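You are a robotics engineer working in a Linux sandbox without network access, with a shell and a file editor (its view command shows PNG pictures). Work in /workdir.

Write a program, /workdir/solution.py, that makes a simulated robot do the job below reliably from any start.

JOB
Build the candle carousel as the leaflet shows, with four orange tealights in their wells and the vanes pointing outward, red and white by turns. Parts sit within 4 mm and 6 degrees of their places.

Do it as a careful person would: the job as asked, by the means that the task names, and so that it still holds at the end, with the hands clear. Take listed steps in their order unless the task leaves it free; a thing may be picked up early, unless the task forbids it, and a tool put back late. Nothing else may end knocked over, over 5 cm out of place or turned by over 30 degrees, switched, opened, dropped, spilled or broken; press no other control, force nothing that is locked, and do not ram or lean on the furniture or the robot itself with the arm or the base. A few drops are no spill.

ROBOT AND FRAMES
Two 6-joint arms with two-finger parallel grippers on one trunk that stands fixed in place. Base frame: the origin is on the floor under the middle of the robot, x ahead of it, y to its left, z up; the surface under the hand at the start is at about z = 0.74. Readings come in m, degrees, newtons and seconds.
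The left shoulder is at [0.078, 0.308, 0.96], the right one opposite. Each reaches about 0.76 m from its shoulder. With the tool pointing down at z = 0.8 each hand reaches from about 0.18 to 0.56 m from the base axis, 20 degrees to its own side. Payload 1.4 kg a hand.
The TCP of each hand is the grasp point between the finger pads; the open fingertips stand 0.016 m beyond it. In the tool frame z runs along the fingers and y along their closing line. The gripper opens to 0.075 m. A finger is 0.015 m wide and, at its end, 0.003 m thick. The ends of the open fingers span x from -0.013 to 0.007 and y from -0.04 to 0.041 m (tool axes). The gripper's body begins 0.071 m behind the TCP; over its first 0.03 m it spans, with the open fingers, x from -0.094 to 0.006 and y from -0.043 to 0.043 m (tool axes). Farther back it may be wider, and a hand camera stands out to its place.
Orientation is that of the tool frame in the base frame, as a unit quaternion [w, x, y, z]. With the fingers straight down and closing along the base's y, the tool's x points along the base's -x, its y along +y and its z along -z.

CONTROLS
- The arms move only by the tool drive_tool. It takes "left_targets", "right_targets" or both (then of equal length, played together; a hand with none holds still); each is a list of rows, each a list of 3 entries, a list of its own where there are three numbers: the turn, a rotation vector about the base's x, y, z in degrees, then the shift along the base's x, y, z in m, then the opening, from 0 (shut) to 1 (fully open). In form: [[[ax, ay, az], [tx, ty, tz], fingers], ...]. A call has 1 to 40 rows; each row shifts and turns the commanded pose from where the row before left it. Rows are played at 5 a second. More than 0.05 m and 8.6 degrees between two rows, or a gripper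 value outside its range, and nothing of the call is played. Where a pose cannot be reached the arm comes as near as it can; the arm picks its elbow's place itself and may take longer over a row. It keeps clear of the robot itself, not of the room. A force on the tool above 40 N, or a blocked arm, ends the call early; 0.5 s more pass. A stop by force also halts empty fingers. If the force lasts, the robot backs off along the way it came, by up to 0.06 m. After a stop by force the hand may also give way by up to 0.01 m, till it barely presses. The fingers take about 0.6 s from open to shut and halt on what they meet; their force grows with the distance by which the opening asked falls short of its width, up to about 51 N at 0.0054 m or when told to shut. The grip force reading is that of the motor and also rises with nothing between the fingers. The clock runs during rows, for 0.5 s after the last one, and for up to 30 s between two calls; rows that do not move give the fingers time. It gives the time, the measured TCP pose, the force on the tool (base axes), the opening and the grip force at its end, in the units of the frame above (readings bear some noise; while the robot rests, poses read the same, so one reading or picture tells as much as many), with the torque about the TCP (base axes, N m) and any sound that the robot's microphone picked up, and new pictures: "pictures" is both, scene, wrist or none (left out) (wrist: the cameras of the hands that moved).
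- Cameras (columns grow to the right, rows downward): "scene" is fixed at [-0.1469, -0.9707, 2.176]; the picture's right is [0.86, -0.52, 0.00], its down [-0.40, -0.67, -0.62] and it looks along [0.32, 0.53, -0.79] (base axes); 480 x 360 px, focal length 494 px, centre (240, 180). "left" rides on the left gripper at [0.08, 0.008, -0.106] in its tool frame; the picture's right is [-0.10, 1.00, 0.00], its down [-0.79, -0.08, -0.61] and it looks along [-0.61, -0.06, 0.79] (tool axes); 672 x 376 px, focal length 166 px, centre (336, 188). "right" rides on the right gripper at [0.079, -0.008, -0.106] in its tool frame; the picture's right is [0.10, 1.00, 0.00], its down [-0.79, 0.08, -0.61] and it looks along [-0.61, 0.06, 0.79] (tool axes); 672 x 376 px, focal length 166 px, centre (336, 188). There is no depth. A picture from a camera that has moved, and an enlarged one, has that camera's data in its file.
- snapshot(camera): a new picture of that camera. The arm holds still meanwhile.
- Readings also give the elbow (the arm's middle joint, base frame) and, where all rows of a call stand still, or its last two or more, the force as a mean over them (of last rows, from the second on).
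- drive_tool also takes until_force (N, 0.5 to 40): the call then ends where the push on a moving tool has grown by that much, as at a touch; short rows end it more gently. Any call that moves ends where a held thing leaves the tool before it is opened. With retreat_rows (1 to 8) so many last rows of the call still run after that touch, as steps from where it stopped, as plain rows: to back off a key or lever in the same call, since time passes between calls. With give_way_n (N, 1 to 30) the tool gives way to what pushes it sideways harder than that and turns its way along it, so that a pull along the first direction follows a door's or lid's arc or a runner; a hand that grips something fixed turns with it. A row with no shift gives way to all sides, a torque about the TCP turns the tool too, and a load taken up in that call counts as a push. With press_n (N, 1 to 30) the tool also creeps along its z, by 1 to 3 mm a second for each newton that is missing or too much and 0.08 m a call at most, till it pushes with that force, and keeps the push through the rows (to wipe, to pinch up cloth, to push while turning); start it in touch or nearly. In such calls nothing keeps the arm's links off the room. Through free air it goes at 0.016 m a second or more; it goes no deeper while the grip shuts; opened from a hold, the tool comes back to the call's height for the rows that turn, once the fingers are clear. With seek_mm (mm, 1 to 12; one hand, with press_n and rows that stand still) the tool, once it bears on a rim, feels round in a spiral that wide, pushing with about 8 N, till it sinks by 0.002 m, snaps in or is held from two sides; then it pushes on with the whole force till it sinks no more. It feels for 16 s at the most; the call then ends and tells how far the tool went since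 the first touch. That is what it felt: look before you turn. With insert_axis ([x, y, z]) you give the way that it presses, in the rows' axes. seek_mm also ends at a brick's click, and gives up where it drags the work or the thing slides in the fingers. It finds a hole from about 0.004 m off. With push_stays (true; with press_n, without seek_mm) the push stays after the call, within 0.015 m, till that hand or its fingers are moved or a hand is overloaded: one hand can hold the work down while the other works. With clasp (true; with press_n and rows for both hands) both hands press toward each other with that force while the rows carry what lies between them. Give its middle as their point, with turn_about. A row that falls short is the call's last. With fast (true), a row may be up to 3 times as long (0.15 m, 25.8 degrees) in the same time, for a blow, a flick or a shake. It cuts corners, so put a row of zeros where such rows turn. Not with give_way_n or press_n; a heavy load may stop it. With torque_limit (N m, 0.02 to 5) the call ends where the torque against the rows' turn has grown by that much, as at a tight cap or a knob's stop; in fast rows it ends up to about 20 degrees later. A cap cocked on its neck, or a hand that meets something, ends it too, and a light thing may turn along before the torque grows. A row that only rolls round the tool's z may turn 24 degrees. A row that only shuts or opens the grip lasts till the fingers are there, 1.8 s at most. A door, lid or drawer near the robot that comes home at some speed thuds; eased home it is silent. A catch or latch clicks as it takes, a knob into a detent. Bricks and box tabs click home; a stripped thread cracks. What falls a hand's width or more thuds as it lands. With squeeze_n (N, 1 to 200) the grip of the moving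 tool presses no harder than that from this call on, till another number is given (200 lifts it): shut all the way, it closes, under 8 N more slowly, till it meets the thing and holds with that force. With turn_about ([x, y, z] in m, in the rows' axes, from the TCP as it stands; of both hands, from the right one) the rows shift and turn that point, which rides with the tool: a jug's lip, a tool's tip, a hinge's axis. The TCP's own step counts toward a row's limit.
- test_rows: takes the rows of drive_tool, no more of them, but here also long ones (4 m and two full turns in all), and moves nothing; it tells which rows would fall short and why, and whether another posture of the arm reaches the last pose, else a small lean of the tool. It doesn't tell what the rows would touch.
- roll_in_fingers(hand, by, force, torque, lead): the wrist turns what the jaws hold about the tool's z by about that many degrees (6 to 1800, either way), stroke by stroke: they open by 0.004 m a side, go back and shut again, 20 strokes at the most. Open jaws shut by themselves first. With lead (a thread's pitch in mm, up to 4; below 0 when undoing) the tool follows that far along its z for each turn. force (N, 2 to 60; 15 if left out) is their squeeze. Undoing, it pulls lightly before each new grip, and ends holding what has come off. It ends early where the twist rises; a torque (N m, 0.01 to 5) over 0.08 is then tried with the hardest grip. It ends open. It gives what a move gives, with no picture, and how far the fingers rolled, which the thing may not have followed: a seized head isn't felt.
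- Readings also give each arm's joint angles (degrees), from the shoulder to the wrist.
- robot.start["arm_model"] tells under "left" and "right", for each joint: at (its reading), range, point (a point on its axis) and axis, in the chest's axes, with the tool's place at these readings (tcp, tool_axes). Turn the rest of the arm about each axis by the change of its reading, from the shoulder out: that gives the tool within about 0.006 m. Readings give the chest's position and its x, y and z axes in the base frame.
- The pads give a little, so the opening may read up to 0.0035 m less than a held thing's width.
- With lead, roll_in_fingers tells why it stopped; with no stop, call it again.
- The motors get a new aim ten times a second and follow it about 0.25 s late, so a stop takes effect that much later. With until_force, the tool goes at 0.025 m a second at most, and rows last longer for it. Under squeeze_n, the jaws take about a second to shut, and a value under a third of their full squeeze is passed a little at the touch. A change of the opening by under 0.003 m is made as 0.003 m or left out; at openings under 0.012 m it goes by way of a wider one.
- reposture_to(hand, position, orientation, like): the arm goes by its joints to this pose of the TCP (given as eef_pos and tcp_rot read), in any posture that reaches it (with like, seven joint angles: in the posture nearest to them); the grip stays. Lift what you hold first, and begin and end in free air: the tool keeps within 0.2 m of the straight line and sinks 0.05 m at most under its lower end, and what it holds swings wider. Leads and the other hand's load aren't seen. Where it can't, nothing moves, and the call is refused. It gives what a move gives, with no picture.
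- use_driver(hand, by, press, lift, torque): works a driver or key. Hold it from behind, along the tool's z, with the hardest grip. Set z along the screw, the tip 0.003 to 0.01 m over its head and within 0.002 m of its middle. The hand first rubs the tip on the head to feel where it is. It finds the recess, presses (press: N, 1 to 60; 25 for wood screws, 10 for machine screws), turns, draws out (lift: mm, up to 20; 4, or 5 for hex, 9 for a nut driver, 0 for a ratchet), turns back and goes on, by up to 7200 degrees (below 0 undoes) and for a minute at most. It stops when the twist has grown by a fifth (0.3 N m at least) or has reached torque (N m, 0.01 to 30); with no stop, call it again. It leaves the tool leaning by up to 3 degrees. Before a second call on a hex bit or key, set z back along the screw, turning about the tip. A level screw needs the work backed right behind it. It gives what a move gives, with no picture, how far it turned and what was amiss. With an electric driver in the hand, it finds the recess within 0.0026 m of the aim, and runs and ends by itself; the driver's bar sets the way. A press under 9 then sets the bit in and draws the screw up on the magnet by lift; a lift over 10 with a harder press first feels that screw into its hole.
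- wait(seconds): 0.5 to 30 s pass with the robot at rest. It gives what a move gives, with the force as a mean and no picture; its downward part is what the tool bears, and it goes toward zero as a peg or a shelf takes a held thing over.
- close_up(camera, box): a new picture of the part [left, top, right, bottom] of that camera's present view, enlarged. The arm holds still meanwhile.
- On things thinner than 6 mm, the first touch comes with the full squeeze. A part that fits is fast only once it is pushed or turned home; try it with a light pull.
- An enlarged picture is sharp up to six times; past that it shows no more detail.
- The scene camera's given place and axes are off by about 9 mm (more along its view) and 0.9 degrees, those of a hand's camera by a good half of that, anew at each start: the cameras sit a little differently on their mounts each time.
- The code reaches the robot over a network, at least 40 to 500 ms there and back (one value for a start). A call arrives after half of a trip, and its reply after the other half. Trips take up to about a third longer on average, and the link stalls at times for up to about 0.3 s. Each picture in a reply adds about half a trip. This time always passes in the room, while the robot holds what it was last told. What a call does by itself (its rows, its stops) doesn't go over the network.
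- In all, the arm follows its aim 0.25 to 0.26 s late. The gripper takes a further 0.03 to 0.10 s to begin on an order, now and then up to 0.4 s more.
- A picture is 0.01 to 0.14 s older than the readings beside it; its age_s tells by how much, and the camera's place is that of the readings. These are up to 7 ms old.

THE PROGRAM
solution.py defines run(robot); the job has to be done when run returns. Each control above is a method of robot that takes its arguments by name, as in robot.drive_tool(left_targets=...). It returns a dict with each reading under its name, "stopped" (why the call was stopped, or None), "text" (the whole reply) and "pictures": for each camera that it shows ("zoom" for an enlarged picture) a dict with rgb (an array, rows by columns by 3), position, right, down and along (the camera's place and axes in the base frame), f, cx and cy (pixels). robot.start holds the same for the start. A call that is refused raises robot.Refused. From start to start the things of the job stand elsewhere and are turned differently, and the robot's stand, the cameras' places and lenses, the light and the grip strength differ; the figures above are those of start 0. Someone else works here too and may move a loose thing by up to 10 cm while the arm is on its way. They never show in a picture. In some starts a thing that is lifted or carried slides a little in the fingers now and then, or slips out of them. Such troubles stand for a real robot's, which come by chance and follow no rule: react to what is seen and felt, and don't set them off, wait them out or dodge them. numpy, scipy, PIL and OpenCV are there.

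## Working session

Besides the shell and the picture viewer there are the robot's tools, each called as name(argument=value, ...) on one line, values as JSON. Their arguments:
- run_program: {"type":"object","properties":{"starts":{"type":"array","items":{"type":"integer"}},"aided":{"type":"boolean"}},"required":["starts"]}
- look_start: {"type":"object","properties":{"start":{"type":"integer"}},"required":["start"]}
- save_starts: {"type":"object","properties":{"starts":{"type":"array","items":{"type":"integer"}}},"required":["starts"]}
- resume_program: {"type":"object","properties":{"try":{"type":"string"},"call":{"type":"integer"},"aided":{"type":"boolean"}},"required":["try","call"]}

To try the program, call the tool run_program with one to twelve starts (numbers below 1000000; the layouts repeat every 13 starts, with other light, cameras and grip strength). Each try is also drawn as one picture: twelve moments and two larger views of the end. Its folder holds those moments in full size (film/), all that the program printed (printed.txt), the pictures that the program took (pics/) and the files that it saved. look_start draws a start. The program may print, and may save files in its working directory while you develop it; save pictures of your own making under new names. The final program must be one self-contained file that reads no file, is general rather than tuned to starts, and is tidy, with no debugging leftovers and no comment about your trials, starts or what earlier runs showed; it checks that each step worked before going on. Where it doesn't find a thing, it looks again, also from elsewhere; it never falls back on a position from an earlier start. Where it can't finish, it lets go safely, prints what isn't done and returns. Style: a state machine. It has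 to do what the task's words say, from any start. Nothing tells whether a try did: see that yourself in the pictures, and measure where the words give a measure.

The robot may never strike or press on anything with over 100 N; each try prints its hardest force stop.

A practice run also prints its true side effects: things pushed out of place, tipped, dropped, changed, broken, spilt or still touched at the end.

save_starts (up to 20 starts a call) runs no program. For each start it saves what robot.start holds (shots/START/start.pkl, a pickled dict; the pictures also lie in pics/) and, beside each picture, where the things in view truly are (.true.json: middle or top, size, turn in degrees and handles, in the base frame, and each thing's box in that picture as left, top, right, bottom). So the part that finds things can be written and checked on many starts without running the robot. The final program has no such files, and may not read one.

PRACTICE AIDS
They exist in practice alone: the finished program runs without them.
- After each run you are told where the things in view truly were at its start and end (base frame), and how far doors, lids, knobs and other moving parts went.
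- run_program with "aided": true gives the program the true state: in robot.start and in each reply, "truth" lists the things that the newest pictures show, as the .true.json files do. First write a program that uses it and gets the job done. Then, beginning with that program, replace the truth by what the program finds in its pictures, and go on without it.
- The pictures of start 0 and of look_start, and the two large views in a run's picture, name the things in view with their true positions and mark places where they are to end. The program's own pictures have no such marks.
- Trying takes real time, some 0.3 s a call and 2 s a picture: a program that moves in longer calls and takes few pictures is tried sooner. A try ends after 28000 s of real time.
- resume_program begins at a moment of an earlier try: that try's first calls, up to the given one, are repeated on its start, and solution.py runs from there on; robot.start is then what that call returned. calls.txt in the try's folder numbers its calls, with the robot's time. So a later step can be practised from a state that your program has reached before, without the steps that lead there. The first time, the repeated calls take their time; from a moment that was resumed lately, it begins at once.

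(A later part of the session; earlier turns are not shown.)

```bash
cd /workdir && cat src/d_parts.py && cat exp/devtail.py && cat nt.sh && cat tmp/dry.py
```

```text
# ---------------------------------------------------------------- the things of the job

TABLE = 0.74
WELLS = [np.array([a, b, 0]) * 50.26 for a in (1, -1) for b in (1, -1)]
SOCKETS = [k * math.pi / 3 for k in range(6)]
SOCKET_RADIUS = 21.6
BLADE_AXIS, BLADE_PITCH = 6.25, 30 * RAD


def square(half, z):
    return [(-half, -half, z), (half, -half, z), (half, half, z), (-half, half, z)]


def base_shape():
    s = Shape(3)
    s.box((-82, -82, -26), (82, 82, 0), keep=lambda a, b: max(a[2], b[2]) == 0)
    for centre, outer, inner, tone in [(np.zeros(3), 31.97, 28.19, 'red')] + [(w, 24.67, 21.56, 'yellow') for w in WELLS]:
        s.circle(centre, outer, tone=tone)
        s.circle(centre, inner, out=-1, tone=tone)
    return s.done()


def board_shape(*racks):
    s = Shape(4)
    s.box((-130, -110, -9), (130, 110, 0), keep=lambda a, b: min(a[2], b[2]) == 0)
    for x0, x1, y0, y1, height in racks:
        s.box((x0, y0, 0), (x1, y1, height))
    return s.done()


def leaflet_shape():
    s = Shape(5)
    lean = np.array([math.sin(31 * RAD), 0, math.cos(31 * RAD)])
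    ends = [[(0, y, 0), (200, y, 0), 300 * lean + y * EY] for y in (-240, 240)]
    s.prism(*ends, keep=lambda a, b: a[0] == b[0] == 0)
    for y in (-210, 210):
        s.line(y * EY, 100 * lean + y * EY, cross(lean, EY), cross(lean, EY), y * EY, 'any')
    return s.done()


def tealight_shape():
    s = Shape(vague=0.45)
    s.turned([(19, 0), (19, 14.7)], rims=False)
    s.cones.clear()
    s.circle(14.8 * EZ, 18.6, tone='warm')
    return s.done()


def spindle_shape():
    s = Shape()
    s.turned([(1.5, 0), (3, 3), (3, 147), (1, 150)], 'yellow', rims=False)
    s.circle(150 * EZ, 1, (1, 0.5), (0, 1), tone='any')
    s.circle(np.zeros(3), 1.5, (0, -1), (1, -0.5), tone='any')
    return s.done()


def tree_shape():
    s = Shape()
    s.turned([(12, 0), (12, 12), (25, 12), (25, 22), (20, 28), (20, 38), (15, 44), (15, 54), (10, 60), (10, 70), (5, 76)])
    return s.done()


def hub_shape():
    s = Shape()
    s.turned([(29.9, -30), (29.9, -1), (28.9, 0)])
    for a in SOCKETS:
        s.socket(SOCKET_RADIUS * heading(a), heading(a))
    return s.done()


def finial_shape():
    s = Shape()
    s.turned([(1.5, -10), (3, -8.5), (3, 0), (8, 0), (8, 25), (1, 41)], 'yellow', rims=False)
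    s.circle(np.zeros(3), 8, (0, -1), (1, 0), tone='yellow')
    return s.done()


def vane_shape():
    s = Shape()
    s.box((-4, -4, 0), (28.7, 4, 12.5))
    s.prism(square(4, -12), square(4, 0))
    s.prism(square(2.5, -13.5), square(4, -12))
    rim = [(26, 9.1), (72, 22), (80, 18), (84, 8)]
    rim = [(x, -y) for x, y in rim] + rim[::-1]
    s.prism(*[[rot(BLADE_PITCH * EX) @ (x, y, z) + BLADE_AXIS * EZ for x, y in rim] for z in (-1.07, 1.07)])
    return s.done()


def turns(yaws, rolls=(0,), pitches=(0,)):
    return [rot(y * RAD * EZ) @ rot(p * RAD * EY) @ rot(r * RAD * EX) for y in yaws for p in pitches for r in rolls]


class Kind:
    """What a sort of thing looks like and how it may lie. patch is the part of it that has its colour."""

    def __init__(self, name, shape, colour, blob, lies, pixel=2.0, patch=None, folds=0, mark=0.75):
        self.name, self.shape, self.colour, self.pixel, self.folds = name, shape, colour, pixel * MM, folds
        self.patch = patch or shape.pieces
        points = np.vstack(self.patch)
        self.heart = (points.min(0) + points.max(0)) / 2
        self.span = np.linalg.norm(points - self.heart, axis=1).max()
        self.blob, self.mark, self.level = blob * MM, mark, np.ptp(points[:, 2]) < 0.1 * self.span or name == 'base'
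        self.squeeze = 12 if colour == 'wax' else 25
        self.lies = [(R, -((shape.corners - self.heart) @ R[2]).min()) for R in lies]

    def turn_between(self, A, B):
        """By how much two poses differ in their turn, leaving out what looks the same (folds: 0 is round)."""
        return np.linalg.norm(gap(self.nearest(A, B), B)[3:])

    def nearest(self, T, other):
        """Of the poses that look the same as T, the one that is turned most like the other."""
        M = T[:3, :3].T @ other[:3, :3]
        spin = math.atan2(M[1, 0] - M[0, 1], M[0, 0] + M[1, 1])
        return T @ pose(rot(EZ * (spin - (wrap(spin, 2 * math.pi / self.folds) if self.folds else 0))))


def disc(r, z):
    return [np.array([r * heading(a) + z * EZ for a in np.arange(20) * math.pi / 10]) * MM]


def leaning(*leans):
    return turns([0]) + turns(range(0, 360, 15), pitches=leans)


BOARD_TOP = np.array(square(1, 0)) * (0.13, 0.11, 1)
LEAFLET_FOOT = [np.array([(x, y, 1.66 * x) for x in (0, 0.015) for y in (-0.21, 0.21)])]
VANE_LIES = turns(range(0, 360, 12), range(0, 360, 30), (-14, 0, 14))

BASE = Kind('base', base_shape(), 'wood', 55, turns(range(0, 90, 5)), 5, folds=4, mark=0.65)
VANE_BOARD = Kind('vane board', board_shape((-93, 103, -24, -4, 15), (-93, 103, 88, 108, 15)), 'black', 80,
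                  turns(range(-40, 41, 5)), 6, [BOARD_TOP.clip(None, (1, 0.086, 1))], 1, 0.52)
SPINDLE_BOARD = Kind('spindle board', board_shape((80.5, 109, -20.5, 101, 22)), 'black', 80,
                     turns(range(-40, 41, 5)), 6, [BOARD_TOP], 1, 0.6)
LEAFLET = Kind('leaflet', leaflet_shape(), 'white', 40, turns(range(-21, 22, 3)), 5, LEAFLET_FOOT, 1, 0.45)
TEALIGHT = Kind('tealight', tealight_shape(), 'wax', 11, leaning(15, 30), 1.2, disc(18.4, 15))
SPINDLE = Kind('spindle', spindle_shape(), 'brass', 4, turns([0]) + turns(range(0, 180, 4), pitches=(78, 90, 102)),
               1.8, mark=0.64)
TREE = Kind('tree', tree_shape(), 'green', 14, leaning(18, 40, 65, 88, 106), mark=0.68)
HUB = Kind('hub', hub_shape(), 'wood', 18, leaning(15, 30, 90), folds=6)
FINIAL = Kind('finial', finial_shape(), 'brass', 6, leaning(75, 90, 105), 1.2)
RED_VANE = Kind('red vane', vane_shape(), 'red', 10, VANE_LIES, folds=1)
WHITE_VANE = Kind('white vane', RED_VANE.shape, 'white', 10, VANE_LIES, folds=1)

BOARDS = (VANE_BOARD, SPINDLE_BOARD)
FLAT = (BASE, LEAFLET) + BOARDS
VANES = (RED_VANE, WHITE_VANE)
PLAY = {SPINDLE: doubt(0.5, 2), HUB: doubt((2.5, 2.5, 0.7), (2.5, 2.5, 5))}
RACKED = {SPINDLE: [pose(None, (0.0947, 0.076, 0.002))], FINIAL: [pose(None, (0.0947, 0.006, 0.022))],
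          **dict.fromkeys(VANES, [pose(rot(-EZ * math.pi / 2), (x, y, 0.015)) for x in (-0.076, 0.004, 0.084) for y in (-0.014, 0.098)])}


# ================================================================ development harness
import pickle as _pk, time as _tm, os as _os, traceback as _tb, json as _js
np.set_printoptions(precision=2, suppress=True, linewidth=220)
class Dev:
    robot = None; out = None; before = None; hook = None; t0 = _tm.time(); job = None
class Logged:
    def __init__(s, r, n=0):
        s.r = r; s.Refused = r.Refused; s.n = n; s.truth = {}
        s.f = open('log.pkl', 'wb'); s.start = s.dump('start', {}, r.start)
    def dump(s, name, k, rep):
        rep = dict(rep); pics = rep.get('pictures', {})
        rep['pictures'] = {c: {**p, 'rgb': cv2.imencode('.jpg', p['rgb'][..., ::-1], [1, 97, cv2.IMWRITE_JPEG_SAMPLING_FACTOR, cv2.IMWRITE_JPEG_SAMPLING_FACTOR_444])[1]} for c, p in pics.items()}
        _pk.dump((s.n, name, k, rep, ''), s.f); s.f.flush()
        rep = dict(rep); rep['pictures'] = {c: {**p, 'rgb': cv2.imdecode(p['rgb'], 1)[..., ::-1].copy()} for c, p in rep['pictures'].items()}
        s.last = rep
        if rep.get('truth'): s.truth = rep['truth']
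        return rep
    def __getattr__(s, name):
        def call(**k):
            s.n += 1
            return s.dump(name, k, getattr(s.r, name)(**k))
        return call
_U = np.repeat([MM, RAD], 3)
def _name(n):
    return n.kind.name if isinstance(n, Thing) else n.side if isinstance(n, Arm) else str(n)
def _truth(t):
    tr = Dev.robot.truth
    tr = tr.get('things', []) if isinstance(tr, dict) else tr
    key = t.kind.name.split()[-1] if t.kind in (TEALIGHT, TREE, HUB, BASE) else t.kind.name
    c = [x for x in tr if x['name'].endswith(key)]
    if not c: return ''
    x = min(c, key=lambda x: np.linalg.norm(np.array(x['centre']) - t.middle))
    return f" true{(np.array(x['centre']) * 1e3)} d{(t.middle - x['centre']) * 1e3} yaw {x.get('yaw')} tilt {x.get('tilt')}"
def _ids():
    g = globals(); ids = {}
    for k, v in g.items():
        if isinstance(v, Kind):
            ids[id(v)] = ('kind', k); ids.setdefault(id(v.shape), ('shape', k))
    return ids
class _Dump(_pk.Pickler):
    def persistent_id(s, o):
        if o is Dev.robot: return ('robot', 0)
        if isinstance(o, View): return ('none', 0)
        if isinstance(o, type) and globals().get(o.__name__) is o and o.__module__ == Job.__module__: return ('kind', o.__name__)
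        return s.ids.get(id(o))
class _Load(_pk.Unpickler):
    def persistent_load(s, p):
        return Dev.robot if p[0] == 'robot' else None if p[0] == 'none' else globals()[p[1]] if p[0] == 'kind' else globals()[p[1]].shape
def checkpoint(job, state):
    with open(f'cp_{Dev.robot.n}.pkl', 'wb') as f:
        d = _Dump(f); d.ids = _ids(); d.dump((job, state.__name__, RANDOM.bit_generator.state, Dev.first))
def restore(path):
    job, state, rs, first = _Load(open(path, 'rb')).load()
    RANDOM.bit_generator.state = rs; Dev.first = first
    return job, state
def note(tag, *a):
    if Dev.hook: Dev.hook(tag, *a)
    if tag == 'before nudge': Dev.motors = a[0].motors; return
    if tag == 'before': Dev.before = a[0].T; return
    if tag == 'measure':
        side, node, good, fit = a
        a = (side, _name(node), 'ok' if good else 'NO', f'sup {fit.support:.2f} shown {fit.shown:.2f} sur {getattr(fit, "surprise", -1):.1f} r {fit.range:.2f}', gap(Dev.before, fit.T) / _U)
    elif tag == 'state':
        if not Dev.hook: checkpoint(*a)
        a = (a[1].__name__.upper(), _name(a[0].part), f'clock {Dev.robot.last.get("clock")} real {_tm.time() - Dev.t0:.0f} cpu {_tm.process_time():.0f}')
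    elif tag == 'things':
        ts = a[1:] or [t for t in a[0].things if t.known]
        a = ['\n   ' + f'{t.kind.name} {t.middle * 1e3} z{t.T[:3, 2]} yaw {math.atan2(t.T[1, 0], t.T[0, 0]) / RAD:.0f}' + _truth(t) for t in ts]
    elif tag == 'grasp':
        arm, part, grip = a
        a = (arm.side, part.kind.name, 'err(tool)', np.kron(np.eye(2), arm.T[:3, :3].T) @ gap(arm.T, part.T @ grip.G) / _U, 'q', arm.q / RAD, 'G', grip.G[:3, 3] / MM, grip.G[:3, 2])
    elif tag in ('enter', 'pushed'):
        arm, part, seat = a
        H = carry(apply(part.T, seat.tip) - part.T[:3, 3]) @ part.against(seat.host)
        a = (arm.side, 'tip', (apply(part.T, seat.tip) - seat.mouth) / MM, 'tilt', swing(seat.T[:3, 2], part.T[:3, 2]) / RAD, 'sd', np.sqrt(np.diag(H @ arm.belief.P @ H.T)) / _U, 'q', arm.q / RAD, 'F', Dev.robot.last.get(arm.side + '_wrist_force'), _truth(part))
    elif tag == 'seated':
        part, seat, e = a
        a = (part.kind.name, np.array(e), gap(seat.T, part.kind.nearest(part.T, seat.T)) / _U, _truth(part))
    elif tag == 'setback':
        print('SETBACK', Dev.robot.n, a[0])
    print(Dev.robot.n, tag, *a, file=Dev.out, flush=True)
RESUME = None
def run(robot):
    Dev.out = open('notes.txt', 'w')
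    Dev.robot = Logged(robot, RESUME[1] if RESUME else 0)
    try:
        if RESUME:
            job, state = restore(f'/workdir/runs/{RESUME[0]}/cp_{RESUME[1]}.pkl')
            Dev.robot.start = Dev.first
            state = RESUME[2] or state
        else:
            Dev.first = {**Dev.robot.start, 'pictures': {k: {**p, 'rgb': p['rgb'][..., :0]} for k, p in Dev.robot.start['pictures'].items()}}
            job, state = Job(Dev.robot), 'get_bearings'
        job.run(getattr(job, state))
    except Exception:
        print(_tb.format_exc()[-900:])
_restore = restore
def restore(path):
    job, state = _restore(path)
    for old, new in zip(sum(job.steps, []), sum(seats_of(job.scene), [])):
        part = old.part; old.__dict__.update(new.__dict__); old.part = part
    if not isinstance(job.shunned, dict):
        job.hub = job.scene.of_kind(HUB)[0]; job.uncalibrated = []; job.shunned = {t: [] for t in job.scene.things}; job.last_seen = {}
        job.in_a_row = job.with_this_grip = job.turns = job.reviews = 0; job.trouble = None
    return job, state
#!/bin/bash
# nt.sh run from to [exclude-regex]
awk -v a=$2 -v b=${3:-99999} '($1+0>=a && $1+0<=b) || (/^   / && p) {p=1; print; next} {p=0}' runs/$1/notes.txt | grep -v -E "^[0-9]+ (${4:-move|nudge})" | sed -E 's/ +/ /g; s/\[ /[/g; s/ \]/]/g; s/F None//; s/clock None//' | cut -c1-${W:-210}
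"""Dry run: the state machine from a checkpoint, with perfect arms and no vision."""
import sys,time; sys.path.insert(0,'/workdir'); sys.path.insert(0,'/workdir/tmp')
from cp import *
import io
def dry(run,n=None,verbose=False,seed=None,state='choose',prep=None):
    if n is None:
        n=int([l.split()[0] for l in open(path(run)+'/notes.txt') if 'state CHOOSE' in l][0])
    m,job=at(run,n); sc=job.scene; log=[]; moves=[0]
    if seed is not None: m.RANDOM.bit_generator.state=np.random.default_rng(seed).bit_generator.state
    def note(tag,*a):
        if tag=='plan': log.append(f'{a[0][:5]}:d{a[1]},c{a[2]},t{a[3]}')
        if tag=='setback': log.append(f'!!{a[0]}')
        if tag=='fork': log.append(f'fork{a[2]}')
        if verbose and tag=='state': print(a[1].__name__,round(time.process_time()))
    m.note=note
    def goto(a,q):
        for _ in range(2):
            a.motors=a.motors+a.motor_step(q); a.weights[1]=a.loads(a.motors); a.place()
    def move(a,p,pace=0): goto(a,p[-1]); moves[0]+=1
    def nudge(a,point,step,w):
        dq=a.best_step(point,step,w)
        if dq.any(): goto(a,a.q+dq)
        return bool(dq.any())
    def fingers(a,w,squeeze=0): a.width=w if w else a.want
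    class V(m.Lens):
        pass
    def look(a,pts,border=0): return a.lens()
    A=m.Arm; A.move=move; A.nudge=nudge; A.relax=lambda a:None; A.fingers=fingers; A.look=look
    take=m.Hands.take
    def take2(s,arm,part,grip): arm.want=grip.width-0.001; take(s,arm,part,grip)
    m.Hands.take=take2
    m.Scene.measure=lambda *a,**k:True; m.Scene.track=lambda *a,**k:True; m.Scene.scan=lambda *a,**k:None
    m.Scene.guesses=lambda *a:[]; m.Scene.judge=lambda s,t,T,v,c=None:(1.0,T); m.likeness=lambda *a:0.0
    let=m.Hands.let_go
    def let2(s,arm,host=None):
        p=arm.held; let(s,arm,host)
        if host: p.local=job.seat.local@job.spin
    m.Hands.let_go=let2
    if prep: prep(m,job)
    t=time.process_time(); job.run(getattr(job,state))
    dry.m,dry.job=m,job
    log=[k if len(g)==1 else f"{k} x{len(g)}" for k,g in ((k,list(g)) for k,g in __import__("itertools").groupby(log))]
    print(run,' '.join(log),'| moves',moves[0],'cpu',round(time.process_time()-t))
if __name__=='__main__':
    for r in sys.argv[1:]: dry(r)
```

```bash
cd /workdir && grep -E "setback|state|plan" runs/024_start4/notes.txt | awk '$1>=690 && $1<=1000' | cut -c1-110; ls runs/024_start4 runs/024_start4/film
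```

```text
698 state CHECK white vane clock 1250.3 real 1042 cpu 66
700 state CHOOSE white vane clock None real 1044 cpu 67
700 plan white vane 2 4.04 -30 right
700 state TURN_ROTOR white vane clock None real 1050 cpu 72
713 state CHOOSE white vane clock None real 1086 cpu 73
713 plan white vane 2 5.15 0 right
713 state LOCATE white vane clock None real 1089 cpu 76
718 state PICK white vane clock None real 1102 cpu 79
733 state CARRY white vane clock None real 1119 cpu 80
751 state CARRY white vane clock None real 1155 cpu 81
764 state CARRY white vane clock None real 1184 cpu 82
764 state FIT white vane clock None real 1184 cpu 82
815 setback the white vane cannot be lined up with its place
815 state RECOVER white vane clock None real 1321 cpu 101
818 state CARRY white vane clock 1532.8 real 1328 cpu 101
818 state FIT white vane clock 1532.8 real 1328 cpu 101
852 setback the white vane cannot be lined up with its place
852 state RECOVER white vane clock None real 1460 cpu 120
855 state CARRY white vane clock 1619.3 real 1468 cpu 120
855 state FIT white vane clock 1619.3 real 1468 cpu 120
898 setback the white vane cannot be lined up with its place
898 state RECOVER white vane clock None real 1608 cpu 140
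901 state PUT_ASIDE white vane clock 1725.2 real 1613 cpu 140
906 setback the white vane had to be laid down
906 state RECOVER white vane clock 1747.9 real 1632 cpu 142
910 setback the hub is not made out
910 state RECOVER white vane clock None real 1639 cpu 143
914 setback the hub is not made out
914 state RECOVER white vane clock None real 1647 cpu 145
916 state CHOOSE white vane clock 1769.1 real 1649 cpu 145
916 plan white vane 0 1.43 -60 right
916 state TURN_ROTOR white vane clock 1769.1 real 1650 cpu 145
920 setback the hub is not where it was
920 state RECOVER white vane clock None real 1655 cpu 146
924 setback the hub is not made out
924 state RECOVER white vane clock None real 1662 cpu 148
928 setback the hub is not made out
928 state RECOVER white vane clock None real 1669 cpu 150
930 state CHOOSE white vane clock 1796.4 real 1672 cpu 150
930 plan white vane 0 1.31 -60 right
930 state TURN_ROTOR white vane clock 1796.4 real 1672 cpu 150
934 setback the hub is not where it was
934 state RECOVER white vane clock None real 1682 cpu 151
938 setback the hub is not made out
938 state RECOVER white vane clock None real 1689 cpu 153
942 setback the hub is not made out
942 state RECOVER white vane clock None real 1698 cpu 155
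944 state CHOOSE white vane clock 1830.9 real 1700 cpu 155
944 plan white vane 0 1.31 -60 right
944 state TURN_ROTOR white vane clock 1830.9 real 1700 cpu 155
948 setback the hub is not where it was
948 state RECOVER white vane clock None real 1709 cpu 156
952 setback the hub is not made out
952 state RECOVER white vane clock None real 1717 cpu 158
956 setback the hub is not made out
956 state FINISH white vane clock None real 1723 cpu 159
runs/024_start4:
calls.txt
cp_0.pkl
cp_114.pkl
cp_116.pkl
cp_122.pkl
cp_132.pkl
cp_176.pkl
cp_178.pkl
cp_184.pkl
cp_195.pkl
cp_219.pkl
cp_221.pkl
cp_227.pkl
cp_23.pkl
cp_239.pkl
cp_271.pkl
cp_273.pkl
cp_279.pkl
cp_293.pkl
cp_323.pkl
cp_325.pkl
cp_330.pkl
cp_342.pkl
cp_359.pkl
cp_394.pkl
cp_396.pkl
cp_402.pkl
cp_412.pkl
cp_437.pkl
cp_439.pkl
cp_445.pkl
cp_45.pkl
cp_461.pkl
cp_489.pkl
cp_491.pkl
cp_508.pkl
cp_513.pkl
cp_523.pkl
cp_53.pkl
cp_538.pkl
cp_554.pkl
cp_59.pkl
cp_600.pkl
cp_602.pkl
cp_607.pkl
cp_620.pkl
cp_633.pkl
cp_648.pkl
cp_698.pkl
cp_70.pkl
cp_700.pkl
cp_713.pkl
cp_718.pkl
cp_733.pkl
cp_751.pkl
cp_764.pkl
cp_815.pkl
cp_818.pkl
cp_852.pkl
cp_855.pkl
cp_898.pkl
cp_901.pkl
cp_906.pkl
cp_910.pkl
cp_914.pkl
cp_916.pkl
cp_920.pkl
cp_924.pkl
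cp_928.pkl
cp_930.pkl
cp_934.pkl
cp_938.pkl
cp_942.pkl
cp_944.pkl
cp_948.pkl
cp_952.pkl
cp_956.pkl
film
film.png
log.pkl
notes.txt
pics
printed.txt
solution.py

runs/024_start4/film:
00_0s.png
01_64s.png
02_117s.png
03_199s.png
04_312s.png
05_436s.png
06_670s.png
07_882s.png
08_1099s.png
09_1353s.png
10_1582s.png
11_1870s.png
```

```bash
cd /workdir && W=190 ./nt.sh 024_start0 935 960 "xxxx"
```

```text
935 measure right hub ok sup 0.99 shown 1.23 sur 8.6 r 0.18 [-1.94 3.15 2.23 0.21 -0.3 0.8]
935 measure right red vane ok sup 0.96 shown 1.10 sur 2.9 r 0.15 [0.17 -1.3 0.14 0.35 0.08 -0.02]
935 seated red vane [0.66 3.61] [-0.7 -0.8 0.64 2.6 -2.45 0.53] true[397. -89. 911.] d[11.99 -3.82 -3.29] yaw -152.0 tilt 3
935 state CHOOSE red vane  real 1257 cpu 78
935 plan white vane 0 3.2 0 right
935 state LOCATE white vane  real 1257 cpu 78
936 move left [-31.81 -54.64 31.27 2.37 31.58 -63.33] [-0.05 0.07 -0.01 0.26 -0.1 -0.05]
937 move right [-52.27 -9.69 34.69 -7.5 11.48 16.39] [0.97 2.44 1.56 -2.28 1.05 0.59]
938 inspect white vane 0.89
938 measure right white vane ok sup 0.90 shown 1.21 sur 0.0 r 0.18 [-0.01 -0. 0.01 -0.01 -0.02 -0.01]
939 move right [24.29 -5.11 -1.09 6.61 5.07 36.99] [0.38 2.44 0.95 -1.88 -0.41 0.06]
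940 inspect white vane 0.9
940 measure right white vane ok sup 0.92 shown 1.34 sur 0.0 r 0.20 [0. 0.01 0. 0.07 0. 0.02]
940 things 
 white vane [315.74 -380.09 751.26] z[-0.62 -0.39 0.68] yaw 138 true[309. -376. 751.] d[6.74 -4.09 0.26] yaw 139.0 tilt 47
940 state PICK white vane  real 1270 cpu 81
942 move right [-48.19 9.07 27.95 -46.12 -44.52 -19.74] [14.74 -2.85 -8.51 16.43 13.98 5.31]
943 measure right white vane ok sup 0.90 shown 0.99 sur 0.9 r 0.15 [-1.34 -0.42 -0.19 -0.27 0.23 -0.34]
944 move right [-10.93 8.02 8.4 -25.33 -11.6 -0.03] [13.31 -2.55 -8.74 18.76 11.1 3.16]
945 measure right white vane ok sup 0.95 shown 0.88 sur 9.9 r 0.13 [-0.36 -1.1 -0.07 -0.37 0.09 0.21]
946 move right [-10.69 6.07 7.96 -23.56 -9.67 -0.44] [13.1 -2.38 -9.37 20.15 7.34 3.31]
947 nudge [-9.32 -1.89 3.52 -1.62 0. -3.58] [2.86 -0.07 -8.02 15.08 7.37 -0.15] [0 0 0 0 0 0]
948 nudge [-8.72 -2.36 5.06 -3.34 -1.12 -4.09] [-7.09 -4.03 6.52 -4.4 6.02 -0.7] [1 1 1 1 0 1]
949 nudge [-1.61 -0. 1.44 -4.14 -5.59 -1.92] [-0.36 -0.08 1.46 -2.11 -0.46 -0.53] [1 0 1 1 1 1]
950 nudge [-1.59 -0. 0.88 -3.72 -5.85 -1.55] [-0.02 0.02 -0. 0.01 -0.04 -0.14] [1 0 1 1 1 1]
951 nudge [-1.59 -0. 0.86 -3.71 -5.87 -1.5] [-0.02 0.01 -0.01 0.01 -0.02 -0.03] [1 0 1 1 1 1]
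952 nudge [-1.58 -0. 0.85 -3.71 -5.88 -1.49] [-0. -0.02 0.02 -0.02 0.03 -0.04] [1 0 1 1 1 1]
952 grasp right white vane err(tool) [-7.6 9.18 -0.62 -18.29 -12.54 -2.65] q [-38.79 21.01 146.01 -6.1 65.41 8.84] G [14.59 0. 18.46] [-0.26 0. -0.97]
953 width 0.0 8.0
954 setback the fingers missed the white vane
954 state RECOVER white vane clock 1456.7 real 1297 cpu 81
956 setback the right arm was stopped: stopped in row 6 (right hand): the force on the tool passed its limit at 41 N (the readings are from after the stop); the commanded pose is now the mea
956 state RECOVER white vane clock 1459.7 real 1299 cpu 81
959 move right [-1.37 -5.67 -1.71 7.71 0.04 -1.4] [-0.71 -0.86 1.5 -2.47 -1.18 -1.67]
960 move left [48.9 34.85 -30.21 -39.5 -19.54 49.79] [0.2 0.31 -0.3 -0.12 0.17 -0.06]
```

```bash
cd /workdir && cat tmp/cp.py && cat > tmp/lg.py <<'E'
import pickle,sys,numpy as np
np.set_printoptions(precision=3,suppress=True,linewidth=200)
def load(run):
    f=open(f'/workdir/runs/{run}/log.pkl','rb'); out={}
    while True:
        try: r=pickle.load(f)
        except EOFError: return out
        rep=r[3]; rep.pop('pictures',None); out[r[0]]=r
if __name__=='__main__':
    L=load(sys.argv[1])
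    for n in map(int,sys.argv[2].split(',')):
        _,name,k,rep,_=L[n]
        print(n,name,{a:(len(b) if isinstance(b,list) else b) for a,b in k.items()}); print('   ',rep['text'][:int(sys.argv[3]) if len(sys.argv)>3 else 500])
E
./py tmp/lg.py 024_start0 937,939,942,944,947 900
```

```text
import sys; sys.path.insert(0,'/workdir')
from rp import *
def at(run,n,own=False):
    m=module(run,own); m.Dev.robot=Player(entries(path(run)),n,n); m.Dev.out=sys.stdout
    job,state=m.restore(f'{path(run)}/cp_{n}.pkl'); m.Dev.job=job; m.Dev.robot.start=m.Dev.first; m.Dev.hook=lambda *a:None
    return m,job
937 drive_tool {'right_targets': 21}
    clock: 1419.9
left_eef_pos: [0.2562, 0.3561, 1.0255]
left_tcp_rot: [0.056, -0.125, 0.991, 0.013]
left_wrist_force: [1.4, -0.6, -0.7]
left_wrist_torque: [-0.03, 0.07, 0.03]
left_gripper_width: 0.0689
left_gripper_force: 0.1
left_joint angles: [-15.3, -10.2, 0.0, 102.7, 81.0, 90.6, -1.0]
left_elbow: [0.0339, 0.2929, 1.2201]
right_eef_pos: [0.3349, -0.4416, 0.8265]
right_tcp_rot: [0.169, 0.105, 0.98, 0.008]
right_wrist_force: [0.7, -0.1, -1.8]
right_wrist_torque: [0.01, 0.01, 0.01]
right_gripper_width: 0.0173
right_gripper_force: 0.1
right_joint angles: [-29.6, 11.8, 0.0, 128.5, 22.2, 81.5, -16.0]
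right_elbow: [0.1242, -0.336, 1.2181]
right joints allow a turn about the tool's z of: [140.0, -100.0]
chest position: [-0.0, -0.0, 0.9599]
chest axes: [[1.0, 0.0, 0.0], [0.0, 1.0, 0.0], [0.0, 0.0, 1.0]]
939 drive_tool {'right_targets': 11}
    clock: 1424.5
left_eef_pos: [0.2562, 0.3561, 1.0256]
left_tcp_rot: [0.056, -0.125, 0.991, 0.013]
left_wrist_force: [-0.1, 0.0, 0.6]
left_wrist_torque: [0.0, 0.04, -0.02]
left_gripper_width: 0.0689
left_gripper_force: 0.1
left_joint angles: [-15.3, -10.2, 0.0, 102.7, 81.0, 90.6, -1.0]
left_elbow: [0.0339, 0.2929, 1.2201]
right_eef_pos: [0.358, -0.2988, 0.8398]
right_tcp_rot: [0.131, 0.218, 0.966, 0.051]
right_wrist_force: [-0.3, -0.4, 1.2]
right_wrist_torque: [0.02, 0.04, 0.08]
right_gripper_width: 0.0173
right_gripper_force: 0.0
right_joint angles: [-5.0, 9.1, 0.0, 128.3, 26.9, 86.2, 21.0]
right_elbow: [0.1219, -0.305, 1.221]
right joints allow a turn about the tool's z of: [100.0, -150.0]
chest position: [-0.0, -0.0, 0.9599]
chest axes: [[1.0, 0.0, 0.0], [0.0, 1.0, 0.0], [0.0, 0.0, 1.0]]
942 drive_tool {'right_targets': 15}
    clock: 1430.5
left_eef_pos: [0.2563, 0.3561, 1.0256]
left_tcp_rot: [0.056, -0.125, 0.991, 0.013]
left_wrist_force: [1.9, 0.2, 0.4]
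left_wrist_torque: [-0.01, 0.04, -0.02]
left_gripper_width: 0.0689
left_gripper_force: 0.1
left_joint angles: [-15.3, -10.2, 0.0, 102.7, 81.0, 90.6, -1.0]
left_elbow: [0.0339, 0.2929, 1.2201]
right_eef_pos: [0.315, -0.3769, 0.7866]
right_tcp_rot: [0.237, 0.313, 0.889, 0.235]
right_wrist_force: [1.9, 1.6, 3.8]
right_wrist_torque: [0.0, 0.17, -0.09]
right_gripper_width: 0.0223
right_gripper_force: 0.0
right_joint angles: [-38.4, 15.3, 0.0, 147.7, -2.8, 55.6, 6.6]
right_elbow: [0.1301, -0.3561, 1.215]
right hand out of reach, approached as far as the arm can: row 8 (row 8: the arm would meet the robot's body; short by 0.014 m and 5.0 degrees)
right joints allow a turn about the tool's z of: [120.0, 0.0]
chest position: [-0.0, -0.0, 0.9599]
chest axes: [[1.0, 0.0
944 drive_tool {'right_targets': 23}
    clock: 1436.4
left_eef_pos: [0.2563, 0.3561, 1.0257]
left_tcp_rot: [0.056, -0.125, 0.991, 0.013]
left_wrist_force: [0.9, 0.0, -0.5]
left_wrist_torque: [-0.02, 0.03, 0.01]
left_gripper_width: 0.0689
left_gripper_force: 0.0
left_joint angles: [-15.3, -10.2, 0.0, 102.7, 81.0, 90.6, -1.0]
left_elbow: [0.0339, 0.2929, 1.2201]
right_eef_pos: [0.3277, -0.3692, 0.772]
right_tcp_rot: [0.239, 0.312, 0.885, 0.247]
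right_wrist_force: [0.1, -1.3, 0.0]
right_wrist_torque: [0.11, 0.0, 0.01]
right_gripper_width: 0.0223
right_gripper_force: 0.1
right_joint angles: [-36.0, 20.7, 0.0, 147.3, -9.4, 55.0, 9.7]
right_elbow: [0.1519, -0.3671, 1.2068]
right joints allow a turn about the tool's z of: [110.0, -130.0]
chest position: [-0.0, -0.0, 0.9599]
chest axes: [[1.0, 0.0, 0.0], [0.0, 1.0, 0.0], [0.0, 0.0, 1.0]]
947 drive_tool {'right_targets': 13}
    clock: 1445.2
left_eef_pos: [0.2563, 0.3561, 1.0257]
left_tcp_rot: [0.056, -0.125, 0.991, 0.013]
left_wrist_force: [1.1, 0.4, 0.2]
left_wrist_torque: [-0.01, 0.03, 0.0]
left_gripper_width: 0.0689
left_gripper_force: 0.0
left_joint angles: [-15.3, -10.2, 0.0, 102.7, 81.0, 90.6, -1.0]
left_elbow: [0.0339, 0.2929, 1.2201]
right_eef_pos: [0.3442, -0.3633, 0.7687]
right_tcp_rot: [0.17, 0.32, 0.903, 0.232]
right_wrist_force: [6.3, -1.7, -1.5]
right_wrist_torque: [0.05, 0.12, -0.07]
right_gripper_width: 0.022
right_gripper_force: 0.2
right_joint angles: [-30.8, 24.3, 0.0, 137.9, 2.3, 60.1, 12.4]
right_elbow: [0.1699, -0.366, 1.2011]
right joints allow a turn about the tool's z of: [110.0, -140.0]
chest position: [-0.0, -0.0, 0.9599]
chest axes: [[1.0, 0.0, 0.0], [0.0, 1.0, 0.0], [0.0, 0.0, 1.0]]
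```

```bash
cd /workdir && W=170 ./nt.sh 024_start4 764 830 "move|nudge|before" | head -90
```

```text
764 measure right white vane ok sup 0.95 shown 0.75 sur 0.7 r 0.17 [0.86 -0.18 -0.18 0.18 -0.07 -0.22]
764 state CARRY white vane  real 1184 cpu 82
764 state FIT white vane  real 1184 cpu 82
766 measure right white vane ok sup 0.85 shown 0.75 sur 0.5 r 0.17 [0.22 0.49 -0.15 0.16 0.01 0.05]
767 measure right hub ok sup 0.90 shown 0.88 sur 1.1 r 0.14 [-2.12 0.75 0.2 0.37 0.42 0.14]
767 measure right white vane ok sup 0.89 shown 0.76 sur 0.9 r 0.17 [0.19 0.43 -0.07 0.07 0.03 -0.15]
769 measure left hub ok sup 0.96 shown 1.01 sur 7.0 r 0.21 [-2. -4.55 0.68 -0.21 0.06 -0.31]
769 measure left white vane NO sup 0.63 shown 1.23 sur -1.0 r 0.17 [-0.03 0.92 -0.16 -0.17 -0.22 0.03]
769 track white vane 1.01 0.97 [-0.05 5.04 0.5 0.05 0. -0.44]
770 measure right hub ok sup 0.97 shown 0.74 sur 2.2 r 0.13 [0.46 0.91 -0.75 -0.07 0.04 0.04]
770 measure right white vane ok sup 0.94 shown 0.74 sur 0.9 r 0.18 [-0.27 -0.27 -0. 0.08 0.03 -0.15]
770 steer 6 [-4.47 -1.55 -11.26 0.39 0.33 -0.05]
771 steer 6 [-0.62 0.16 4.21 1.84 -1.84 -0.46]
772 steer 6 [-2.61 -1.62 -6.52 0.98 -1.09 -0.39]
773 steer 6 [0.05 0.1 3.95 2.28 -2.62 -0.61]
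774 steer 6 [-2.5 -2.27 -14.59 0.84 -1.08 -0.6]
775 steer 6 [-0.42 -0.22 4.4 2.83 -3.13 -0.65]
776 steer 6 [-3.26 -2.93 -20.72 0.79 -1.05 -0.61]
777 steer 6 [0.63 1.01 4.88 3.41 -3.8 -0.61]
778 steer 6 [-2.02 -1.21 -6.13 2.22 -2.59 -0.54]
781 measure left hub ok sup 0.92 shown 0.94 sur 15.9 r 0.21 [1.44 -1.92 -1.24 0.13 -0.01 -0.25]
781 measure left white vane ok sup 0.99 shown 1.21 sur 3.3 r 0.17 [-0.13 1.52 -0.03 -0.08 -0.02 0.18]
782 measure right hub ok sup 0.99 shown 0.65 sur 3.6 r 0.14 [-0.07 1.42 -0.71 0.06 0.05 0.18]
782 measure right white vane ok sup 0.96 shown 0.74 sur 0.6 r 0.18 [-0.22 -0.25 -0. 0.08 -0.01 -0.09]
782 steer 4 [-4.41 -4.78 -23.81 0.68 -0.71 -0.65]
783 steer 4 [0.04 0.85 5.03 3.29 -3.42 -0.54]
784 steer 4 [-5.86 -5.03 -43.53 -1.07 1.12 -0.59]
785 steer 4 [-0.13 0.11 -8.82 2.03 -2.18 -0.61]
786 steer 4 [-2.34 -1.46 19.26 3. -3.06 -0.55]
787 steer 4 [-1.79 -0.33 -34.35 -0.49 0.65 -0.49]
788 steer 4 [3.77 4.29 -12.71 1.59 -1.62 -0.57]
789 steer 4 [-3.99 -3.03 -0.57 0.42 -0.41 -0.56]
790 steer 4 [-0.74 0.56 -41.5 -1.99 2.15 -0.41]
793 measure left hub NO sup 0.16 shown 0.96 sur -1.0 r 0.21 [0.01 0.08 0. -0. -0.01 0.]
793 track hub 0.22 0.24 [-0.62 0.09 -0.16 -0.4 0.2 -1.23]
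793 measure left white vane ok sup 0.82 shown 1.24 sur 0.9 r 0.16 [-0.43 0.71 0.01 -0.06 0.07 0.14]
794 measure right hub NO sup 0.10 shown 0.63 sur -1.0 r 0.15 [0.17 -0.17 -0.08 -0.02 -0.03 -0.01]
794 track hub 0.23 0.24 [1.22 1.81 0.55 0.57 -0.04 -2.97]
794 measure right white vane NO sup 0.62 shown 0.74 sur -1.0 r 0.18 [-0.1 -0.09 0.09 -0.01 0.07 -0.03]
794 track white vane 0.68 0.66 [-1.35 -2.81 0.96 -0.08 0.67 0.23]
796 measure left hub NO sup 0.24 shown 1.12 sur -1.0 r 0.17 [-0.11 0.28 0.14 0.02 0.05 0.05]
796 track hub 0.3 0.32 [-1.08 2.24 -2.23 0.36 -0.74 7.]
796 measure left white vane NO sup 0.74 shown 1.23 sur -1.0 r 0.16 [0.3 -0.76 1.46 0.09 0.08 -0.06]
796 track white vane 0.79 0.79 [-0.72 -1.44 1.55 0.07 -0.18 0.61]
797 measure right hub NO sup 0.08 shown 0.62 sur -1.0 r 0.15 [0.24 -0.16 -0.02 -0.01 -0.03 -0.]
797 track hub 0.24 0.25 [-0.96 -1.65 -0.45 1.11 1.35 7.38]
797 measure right white vane NO sup 0.68 shown 0.74 sur -1.0 r 0.18 [-0.13 -0.17 0.06 0.02 0.01 -0.04]
797 track white vane 0.74 0.71 [0.05 0.19 3.25 -1.54 1.72 -0.23]
799 measure left hub NO sup 0.09 shown 0.99 sur -1.0 r 0.17 [0.08 -0.07 0.12 -0.01 -0.02 -0.]
799 track hub 0.12 0.14 [2.81 7.67 3.97 -0.31 -3.61 6.41]
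799 measure left white vane NO sup 0.63 shown 1.10 sur -1.0 r 0.17 [0.89 -0.11 0.15 -0.22 -0.39 -0.04]
799 track white vane 0.89 0.89 [1.06 0.09 -1.95 1.46 -1.62 0.89]
800 measure right hub NO sup 0.14 shown 0.71 sur -1.0 r 0.15 [-0.9 0.48 -0.61 -0.03 0.16 0.01]
800 track hub 0.24 0.26 [-1.56 -0.24 -0.76 -4.16 0.96 0.17]
800 measure right white vane NO sup 0.68 shown 0.70 sur -1.0 r 0.18 [0.01 0.03 -0. -0.03 0.13 0.]
800 track white vane 0.78 0.75 [-0.4 -0.7 0.4 -0.03 0.65 0.]
802 measure left hub NO sup 0.20 shown 0.90 sur -1.0 r 0.18 [-2.61 -1.2 -1.25 -0.11 0.47 -0.19]
802 track hub 0.41 0.41 [-4.61 -3.19 -2.28 2.9 4.34 -6.25]
802 measure left white vane NO sup 0.61 shown 1.17 sur -1.0 r 0.17 [-1.43 -1.96 -1.09 0.19 0.06 -0.31]
802 track white vane 0.8 0.79 [-1.54 -1.44 -2.08 1.45 -0.85 -0.92]
803 measure right hub NO sup 0.14 shown 0.70 sur -1.0 r 0.15 [-1.12 0.2 -0.46 -0.02 0.2 0.01]
803 track hub 0.29 0.31 [2.14 -5.77 -1.03 -3.75 -0.91 2.36]
803 measure right white vane NO sup 0.67 shown 0.70 sur -1.0 r 0.17 [-0.03 -0.04 -0.04 0.01 -0.02 0.05]
803 track white vane 0.81 0.78 [-0.67 -1.21 -1.42 0.66 0.12 -0.62]
805 measure left hub NO sup 0.27 shown 1.36 sur -1.0 r 0.20 [0.44 0.09 0.04 0.02 -0.07 0.03]
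805 track hub 0.46 0.44 [7.25 -1.35 -5. 0.21 -0.46 4.73]
805 measure left white vane ok sup 0.86 shown 1.21 sur 3.1 r 0.13 [-1.05 -0.56 -0.82 0.3 -0.15 0.38]
806 measure right hub NO sup 0.08 shown 0.68 sur -1.0 r 0.15 [-0.84 -0.49 -0.74 -0.11 0.19 -0.02]
806 track hub 0.28 0.3 [-2.34 -0.01 -1.37 -1.53 0.75 1.59]
806 measure right white vane NO sup 0.68 shown 0.74 sur -1.0 r 0.17 [0.2 0.41 -0.2 0.07 -0.21 0.07]
806 track white vane 0.74 0.72 [1.54 2.79 -1.05 0.17 -0.84 0.07]
808 measure left hub NO sup 0.29 shown 1.51 sur -1.0 r 0.19 [0.46 0.96 -0.99 0.15 0. 0.09]
808 track hub 0.34 0.32 [-1.27 1.15 -0.78 -0.21 -3.88 4.24]
808 measure left white vane ok sup 0.85 shown 1.11 sur 1.5 r 0.12 [-0.22 -0.46 -0.16 0.07 -0.48 -0.37]
809 measure right hub NO sup 0.23 shown 0.69 sur -1.0 r 0.15 [-1.55 0.06 -1.21 -0.09 0.34 -0.02]
809 track hub 0.28 0.29 [-0.02 -0.02 -1.1 0.3 3.75 7.55]
809 measure right white vane NO sup 0.69 shown 0.74 sur -1.0 r 0.17 [-0.07 0.04 -0.14 0.11 -0.07 -0.07]
809 track white vane 0.79 0.76 [1.25 2.72 -1.11 0.66 -0.34 -0.38]
811 measure left hub NO sup 0.41 shown 0.88 sur -1.0 r 0.18 [-1.06 -2.34 0.56 -0.23 0.12 -0.3]
811 track hub 0.51 0.51 [1.7 -2.71 -0.37 -1.29 2.12 1.21]
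811 measure left white vane NO sup 0.72 shown 1.26 sur -1.0 r 0.19 [-0.96 -1.25 0.81 -0. -0.34 -0.15]
811 track white vane 0.73 0.73 [0.14 -1.79 1.05 -0.28 -0.56 0.56]
812 measure right hub NO sup 0.21 shown 0.69 sur -1.0 r 0.15 [-1.56 -0.23 -1.12 -0.12 0.34 -0.01]
812 track hub 0.26 0.27 [1.3 2.64 0.9 3.59 2.42 8.24]
812 measure right white vane NO sup 0.75 shown 0.72 sur -1.0 r 0.18 [-0.07 -0.01 -0.13 0.08 -0.08 -0.06]
812 track white vane 0.85 0.82 [0.6 1.55 -0.66 0.36 -0.22 -0.37]
814 measure left hub NO sup 0.18 shown 1.08 sur -1.0 r 0.20 [-0.75 -0.72 -0.02 -0.13 0.14 -0.06]
814 track hub 0.36 0.36 [-3.82 3.18 -7.16 0.02 3.2 7.64]
814 measure left white vane ok sup 0.88 shown 1.23 sur 3.9 r 0.16 [-0.71 -1.6 0.33 0.16 -0.03 0.11]
815 measure right hub NO sup 0.14 shown 0.69 sur -1.0 r 0.15 [-1.16 -0.03 -1.06 -0.06 0.26 -0.01]
```

```bash
cd /workdir && W=190 ./nt.sh 024_start4 764 792 "measure|track|before" | head -70; ./py tmp/lg.py 024_start4 771,772,773,774,775,776,777 1500 | grep -E "^[0-9]|right_eef|right_joint|right_wrist_force|right hand|reach"
```

```text
764 state CARRY white vane  real 1184 cpu 82
764 state FIT white vane  real 1184 cpu 82
765 move right [8.9 36.21 -89.18 98.58 25.29 59.66] [-0.14 1.36 -1.96 1.08 -0.18 -0.11]
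768 move left [14.98 37.48 -20.22 -36.9 -11.46 4.15] [-0.16 0.53 -1.32 1.14 -0.15 -0.22]
770 steer 6 [-4.47 -1.55 -11.26 0.39 0.33 -0.05]
771 nudge [0. 0.79 -0. 1.12 -0.64 0.] [-0.04 1.89 -1.31 1.99 -0.7 -0.04] [0 0 0 0 0 0]
771 steer 6 [-0.62 0.16 4.21 1.84 -1.84 -0.46]
772 nudge [0. -0.44 -0. 0. 0. 0.39] [-0.06 0.25 -2.36 0.94 -0.07 0.1] [0 0 0 0 0 0]
772 steer 6 [-2.61 -1.62 -6.52 0.98 -1.09 -0.39]
773 nudge [0. 0.41 -0. 0.76 -0.2 0.] [0.01 1.94 -2.3 2.39 -0.23 -0.1] [0 0 0 0 0 0]
773 steer 6 [0.05 0.1 3.95 2.28 -2.62 -0.61]
774 nudge [0. -0.43 -0. 0. 0. 0.] [-0.02 -0.13 -3. 1.02 0.01 0.01] [0 0 0 0 0 0]
774 steer 6 [-2.5 -2.27 -14.59 0.84 -1.08 -0.6]
775 nudge [0. 1.11 -0. 0.95 0. 0.] [0.02 3.28 -3.38 2.98 -0. -0.08] [0 0 0 0 0 0]
775 steer 6 [-0.42 -0.22 4.4 2.83 -3.13 -0.65]
776 nudge [0. -0.49 0. 0. 0. 0.] [-0.04 0.02 -4.51 1.55 -0.02 0.07] [0 0 0 0 0 0]
776 steer 6 [-3.26 -2.93 -20.72 0.79 -1.05 -0.61]
777 nudge [0. 1.6 -0. 1.3 0. 0.] [0.02 3.3 -2.4 2.91 0.01 -0.05] [0 0 0 0 0 0]
777 steer 6 [0.63 1.01 4.88 3.41 -3.8 -0.61]
778 nudge [0. -0.48 0. -0.33 0. 0.] [-0.04 -0.05 -1.71 0.04 0. 0.07] [0 0 0 0 0 0]
778 steer 6 [-2.02 -1.21 -6.13 2.22 -2.59 -0.54]
779 nudge [0. 0.4 0. 0.55 -0.17 0.] [0.04 -0.01 0.11 -0.07 -0. 0.01] [0 0 0 0 0 0]
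782 steer 4 [-4.41 -4.78 -23.81 0.68 -0.71 -0.65]
783 nudge [0. 1.76 -0. 1.87 0. 0.] [-0.05 -1.62 8.23 -2.82 0.09 -0.03] [0 0 0 0 0 0]
783 steer 4 [0.04 0.85 5.03 3.29 -3.42 -0.54]
784 nudge [0. -0.51 0. -0.21 -0.15 0.] [-0.08 -2.02 -4.21 -0.1 -0.11 0.02] [0 0 0 0 0 0]
784 steer 4 [-5.86 -5.03 -43.53 -1.07 1.12 -0.59]
785 nudge [0. 3.36 -0. 2.77 -0.26 0.] [0.08 -0.46 6.72 -1.7 0. -0.02] [0 0 0 0 1 0]
785 steer 4 [-0.13 0.11 -8.82 2.03 -2.18 -0.61]
786 nudge [0. 0.77 0. 0. 0. 0.] [0.05 0.06 5.76 -4.54 0.18 -0.01] [0 1 0 0 0 0]
786 steer 4 [-2.34 -1.46 19.26 3. -3.06 -0.55]
787 nudge [0. -2.04 -0. 0.77 0. 0.] [-0.13 -5.11 0.01 0.02 0.01 0.02] [0 0 0 0 0 0]
787 steer 4 [-1.79 -0.33 -34.35 -0.49 0.65 -0.49]
788 nudge [0. 3. -0. 0.89 -0.42 0.] [0.06 0.05 3.3 -0.25 -0.1 -0.03] [0 0 0 1 0 0]
788 steer 4 [3.77 4.29 -12.71 1.59 -1.62 -0.57]
789 nudge [0. 1.48 0. -1.38 -0.2 0.] [0.01 0.04 3.6 -5.36 0.01 0.04] [0 1 0 0 1 0]
789 steer 4 [-3.99 -3.03 -0.57 0.42 -0.41 -0.56]
790 nudge [0. -0.25 -0. 1.25 0. 0.42] [-0.09 -4.57 1.08 -0.03 0.11 0.1] [0 0 0 0 0 0]
790 steer 4 [-0.74 0.56 -41.5 -1.99 2.15 -0.41]
791 nudge [0. 3.72 -0. 0.81 -0.43 0.] [0.04 0.12 2.01 -0.01 -0.13 -0.11] [0 0 0 1 0 0]
771 drive_tool {'right_targets': 4}
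right_eef_pos: [0.4947, 0.1391, 0.9447]
right_wrist_force: [-10.2, -8.6, 0.4]
right_joint angles: [42.6, 56.5, 0.0, 37.2, 43.7, 77.8, -8.5]
772 drive_tool {'right_targets': 3}
right_eef_pos: [0.4972, 0.1408, 0.9555]
right_wrist_force: [-2.4, -1.6, 0.2]
right_joint angles: [42.6, 56.8, 0.0, 34.9, 44.7, 77.7, -8.4]
773 drive_tool {'right_targets': 3}
right_eef_pos: [0.4947, 0.1394, 0.945]
right_wrist_force: [-9.4, -8.9, 0.1]
right_joint angles: [42.6, 58.7, 0.0, 32.6, 47.1, 77.5, -8.5]
774 drive_tool {'right_targets': 2}
right_eef_pos: [0.4977, 0.1418, 0.9637]
right_wrist_force: [2.7, 3.1, 0.4]
right_joint angles: [42.6, 58.6, 0.0, 29.6, 48.1, 77.5, -8.5]
775 drive_tool {'right_targets': 4}
right_eef_pos: [0.4955, 0.1401, 0.9446]
right_wrist_force: [-11.6, -9.7, -0.2]
right_joint angles: [42.6, 61.8, 0.0, 26.2, 51.1, 77.5, -8.6]
776 drive_tool {'right_targets': 3}
right_eef_pos: [0.4989, 0.1428, 0.9699]
right_wrist_force: [-2.2, -1.9, 0.1]
right_joint angles: [42.5, 61.9, 0.0, 21.7, 52.6, 77.5, -8.5]
777 drive_tool {'right_targets': 6}
right_eef_pos: [0.4947, 0.1392, 0.9442]
right_wrist_force: [-0.3, 0.8, 1.7]
right_joint angles: [42.5, 65.2, 0.0, 19.3, 55.5, 77.5, -8.6]
```

```bash
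cd /workdir && sed -n 95,190p src/a_geom.py; ./py tmp/lg.py 024_start0 942,944,946 3000 | grep -E "^[0-9]|reach|would"
```

```text
    return M


def turn_about(point, v):
    R = rot(v)
    return pose(R, point - R @ point)


def angle(a, b):
    return math.atan2(np.linalg.norm(cross(a, b)), np.dot(a, b))


def swing(a, b):
    """Smallest rotation vector that takes direction a to direction b."""
    return unit(cross(a, b)) * angle(a, b)


def frame(z, x):
    """Rotation with the given z axis and an x axis as near to x as it can be."""
    z = unit(z)
    y = cross(z, x)
    y = unit(y if np.linalg.norm(y) > 1e-6 else cross(z, [0.3, 0.8, 0.5]))
    return np.column_stack([cross(y, z), y, z])


def heading(a):
    return np.array([math.cos(a), math.sin(a), 0.0])


def wrap(a, period=2 * math.pi):
    return (a + period / 2) % period - period / 2


def from_reading(p, q):
    return pose(Rotation.from_quat([q[1], q[2], q[3], q[0]]).as_matrix(), p)


class Chain:
    """Kinematics of one arm, from the robot's own description of it."""

    JOINTS = [0, 1, 3, 4, 5, 6]

    def __init__(self, model, chest):
        M, self.points, self.axes = np.eye(4), [], []
        for j in self.JOINTS:
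            p, a = np.array(model['point'][j]), unit(model['axis'][j])
            self.points.append(apply(chest @ M, p))
            self.axes.append(unit((chest @ M)[:3, :3] @ a))
            M = M @ turn_about(p, -model['at'][j] * RAD * a)
        axes = np.array(model['tool_axes']).T
        self.tool = chest @ M @ pose(frame(axes[:, 2], axes[:, 0]), model['tcp'])
        self.low, self.high = np.array(model['range'])[self.JOINTS].T * RAD
        self.skews = [(skew(a), skew(a) @ skew(a)) for a in self.axes]

    def links(self, q):
        """The tool's pose, and each joint's point and axis."""
        R, t, P, A = np.eye(3), np.zeros(3), np.empty((6, 3)), np.empty((6, 3))
        for j, (K, K2) in enumerate(self.skews):
            P[j], A[j] = R @ self.points[j] + t, R @ self.axes[j]
            R = R + R @ (math.sin(q[j]) * K + (1 - math.cos(q[j])) * K2)
            t = P[j] - R @ self.points[j]
        return pose(R, t) @ self.tool, P, A

    def forward(self, q):
        return self.links(q)[0]

    def jacobian(self, q):
        T, P, A = self.links(q)
        return T, np.vstack([np.cross(A, T[:3, 3] - P).T, A.T])

    def inverse(self, T):
        """The joint angles (elbow up) for one pose or an array of them; not a number where out of reach."""
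        root, shoulder, elbow, wrist, _, roll = self.points
        hand, x, y, z = self.axes[0][2], T[..., :3, 0], T[..., :3, 1], T[..., :3, 2]
        centre = (T @ inv(self.tool) @ [roll[0], root[1], roll[2], 1])[..., :3] - root
        turn = np.arctan2(centre[..., 1], centre[..., 0])
        c, s = np.cos(turn), np.sin(turn)

        def ahead(v):
            return v[..., 0] * c + v[..., 1] * s

        pitch, link = np.arctan2(ahead(z), z[..., 2]), roll[2] - wrist[2]
        r = ahead(centre) - (shoulder[0] - root[0]) - link * np.sin(pitch)
        h = centre[..., 2] - (shoulder[2] - root[2]) - link * np.cos(pitch)
        upper, fore = elbow[2] - shoulder[2], np.linalg.norm(wrist - elbow)
        fold = (r * r + h * h - upper ** 2 - fore ** 2) / (2 * upper * fore)
        bend = np.arccos(np.where(np.abs(fold) < 1, fold, np.nan))
        lift = np.arctan2(r, h) - np.arctan2(fore * np.sin(bend), upper + fore * fold)
        bend = bend - math.atan2(wrist[0] - elbow[0], wrist[2] - elbow[2])
        aside = np.arccos(np.clip((z[..., 1] * c - z[..., 0] * s) * hand, -1, 1))
        spin = np.arctan2(*[ahead(v) * np.cos(pitch) - v[..., 2] * np.sin(pitch) for v in (y, x)])
        return np.stack([turn * hand, lift, bend, wrap(pitch - lift - bend), aside, -hand * spin], -1)
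942 drive_tool {'right_targets': 15}
right hand out of reach, approached as far as the arm can: row 8 (row 8: the arm would meet the robot's body; short by 0.014 m and 5.0 degrees)
944 drive_tool {'right_targets': 23}
946 drive_tool {'right_targets': 21}
```

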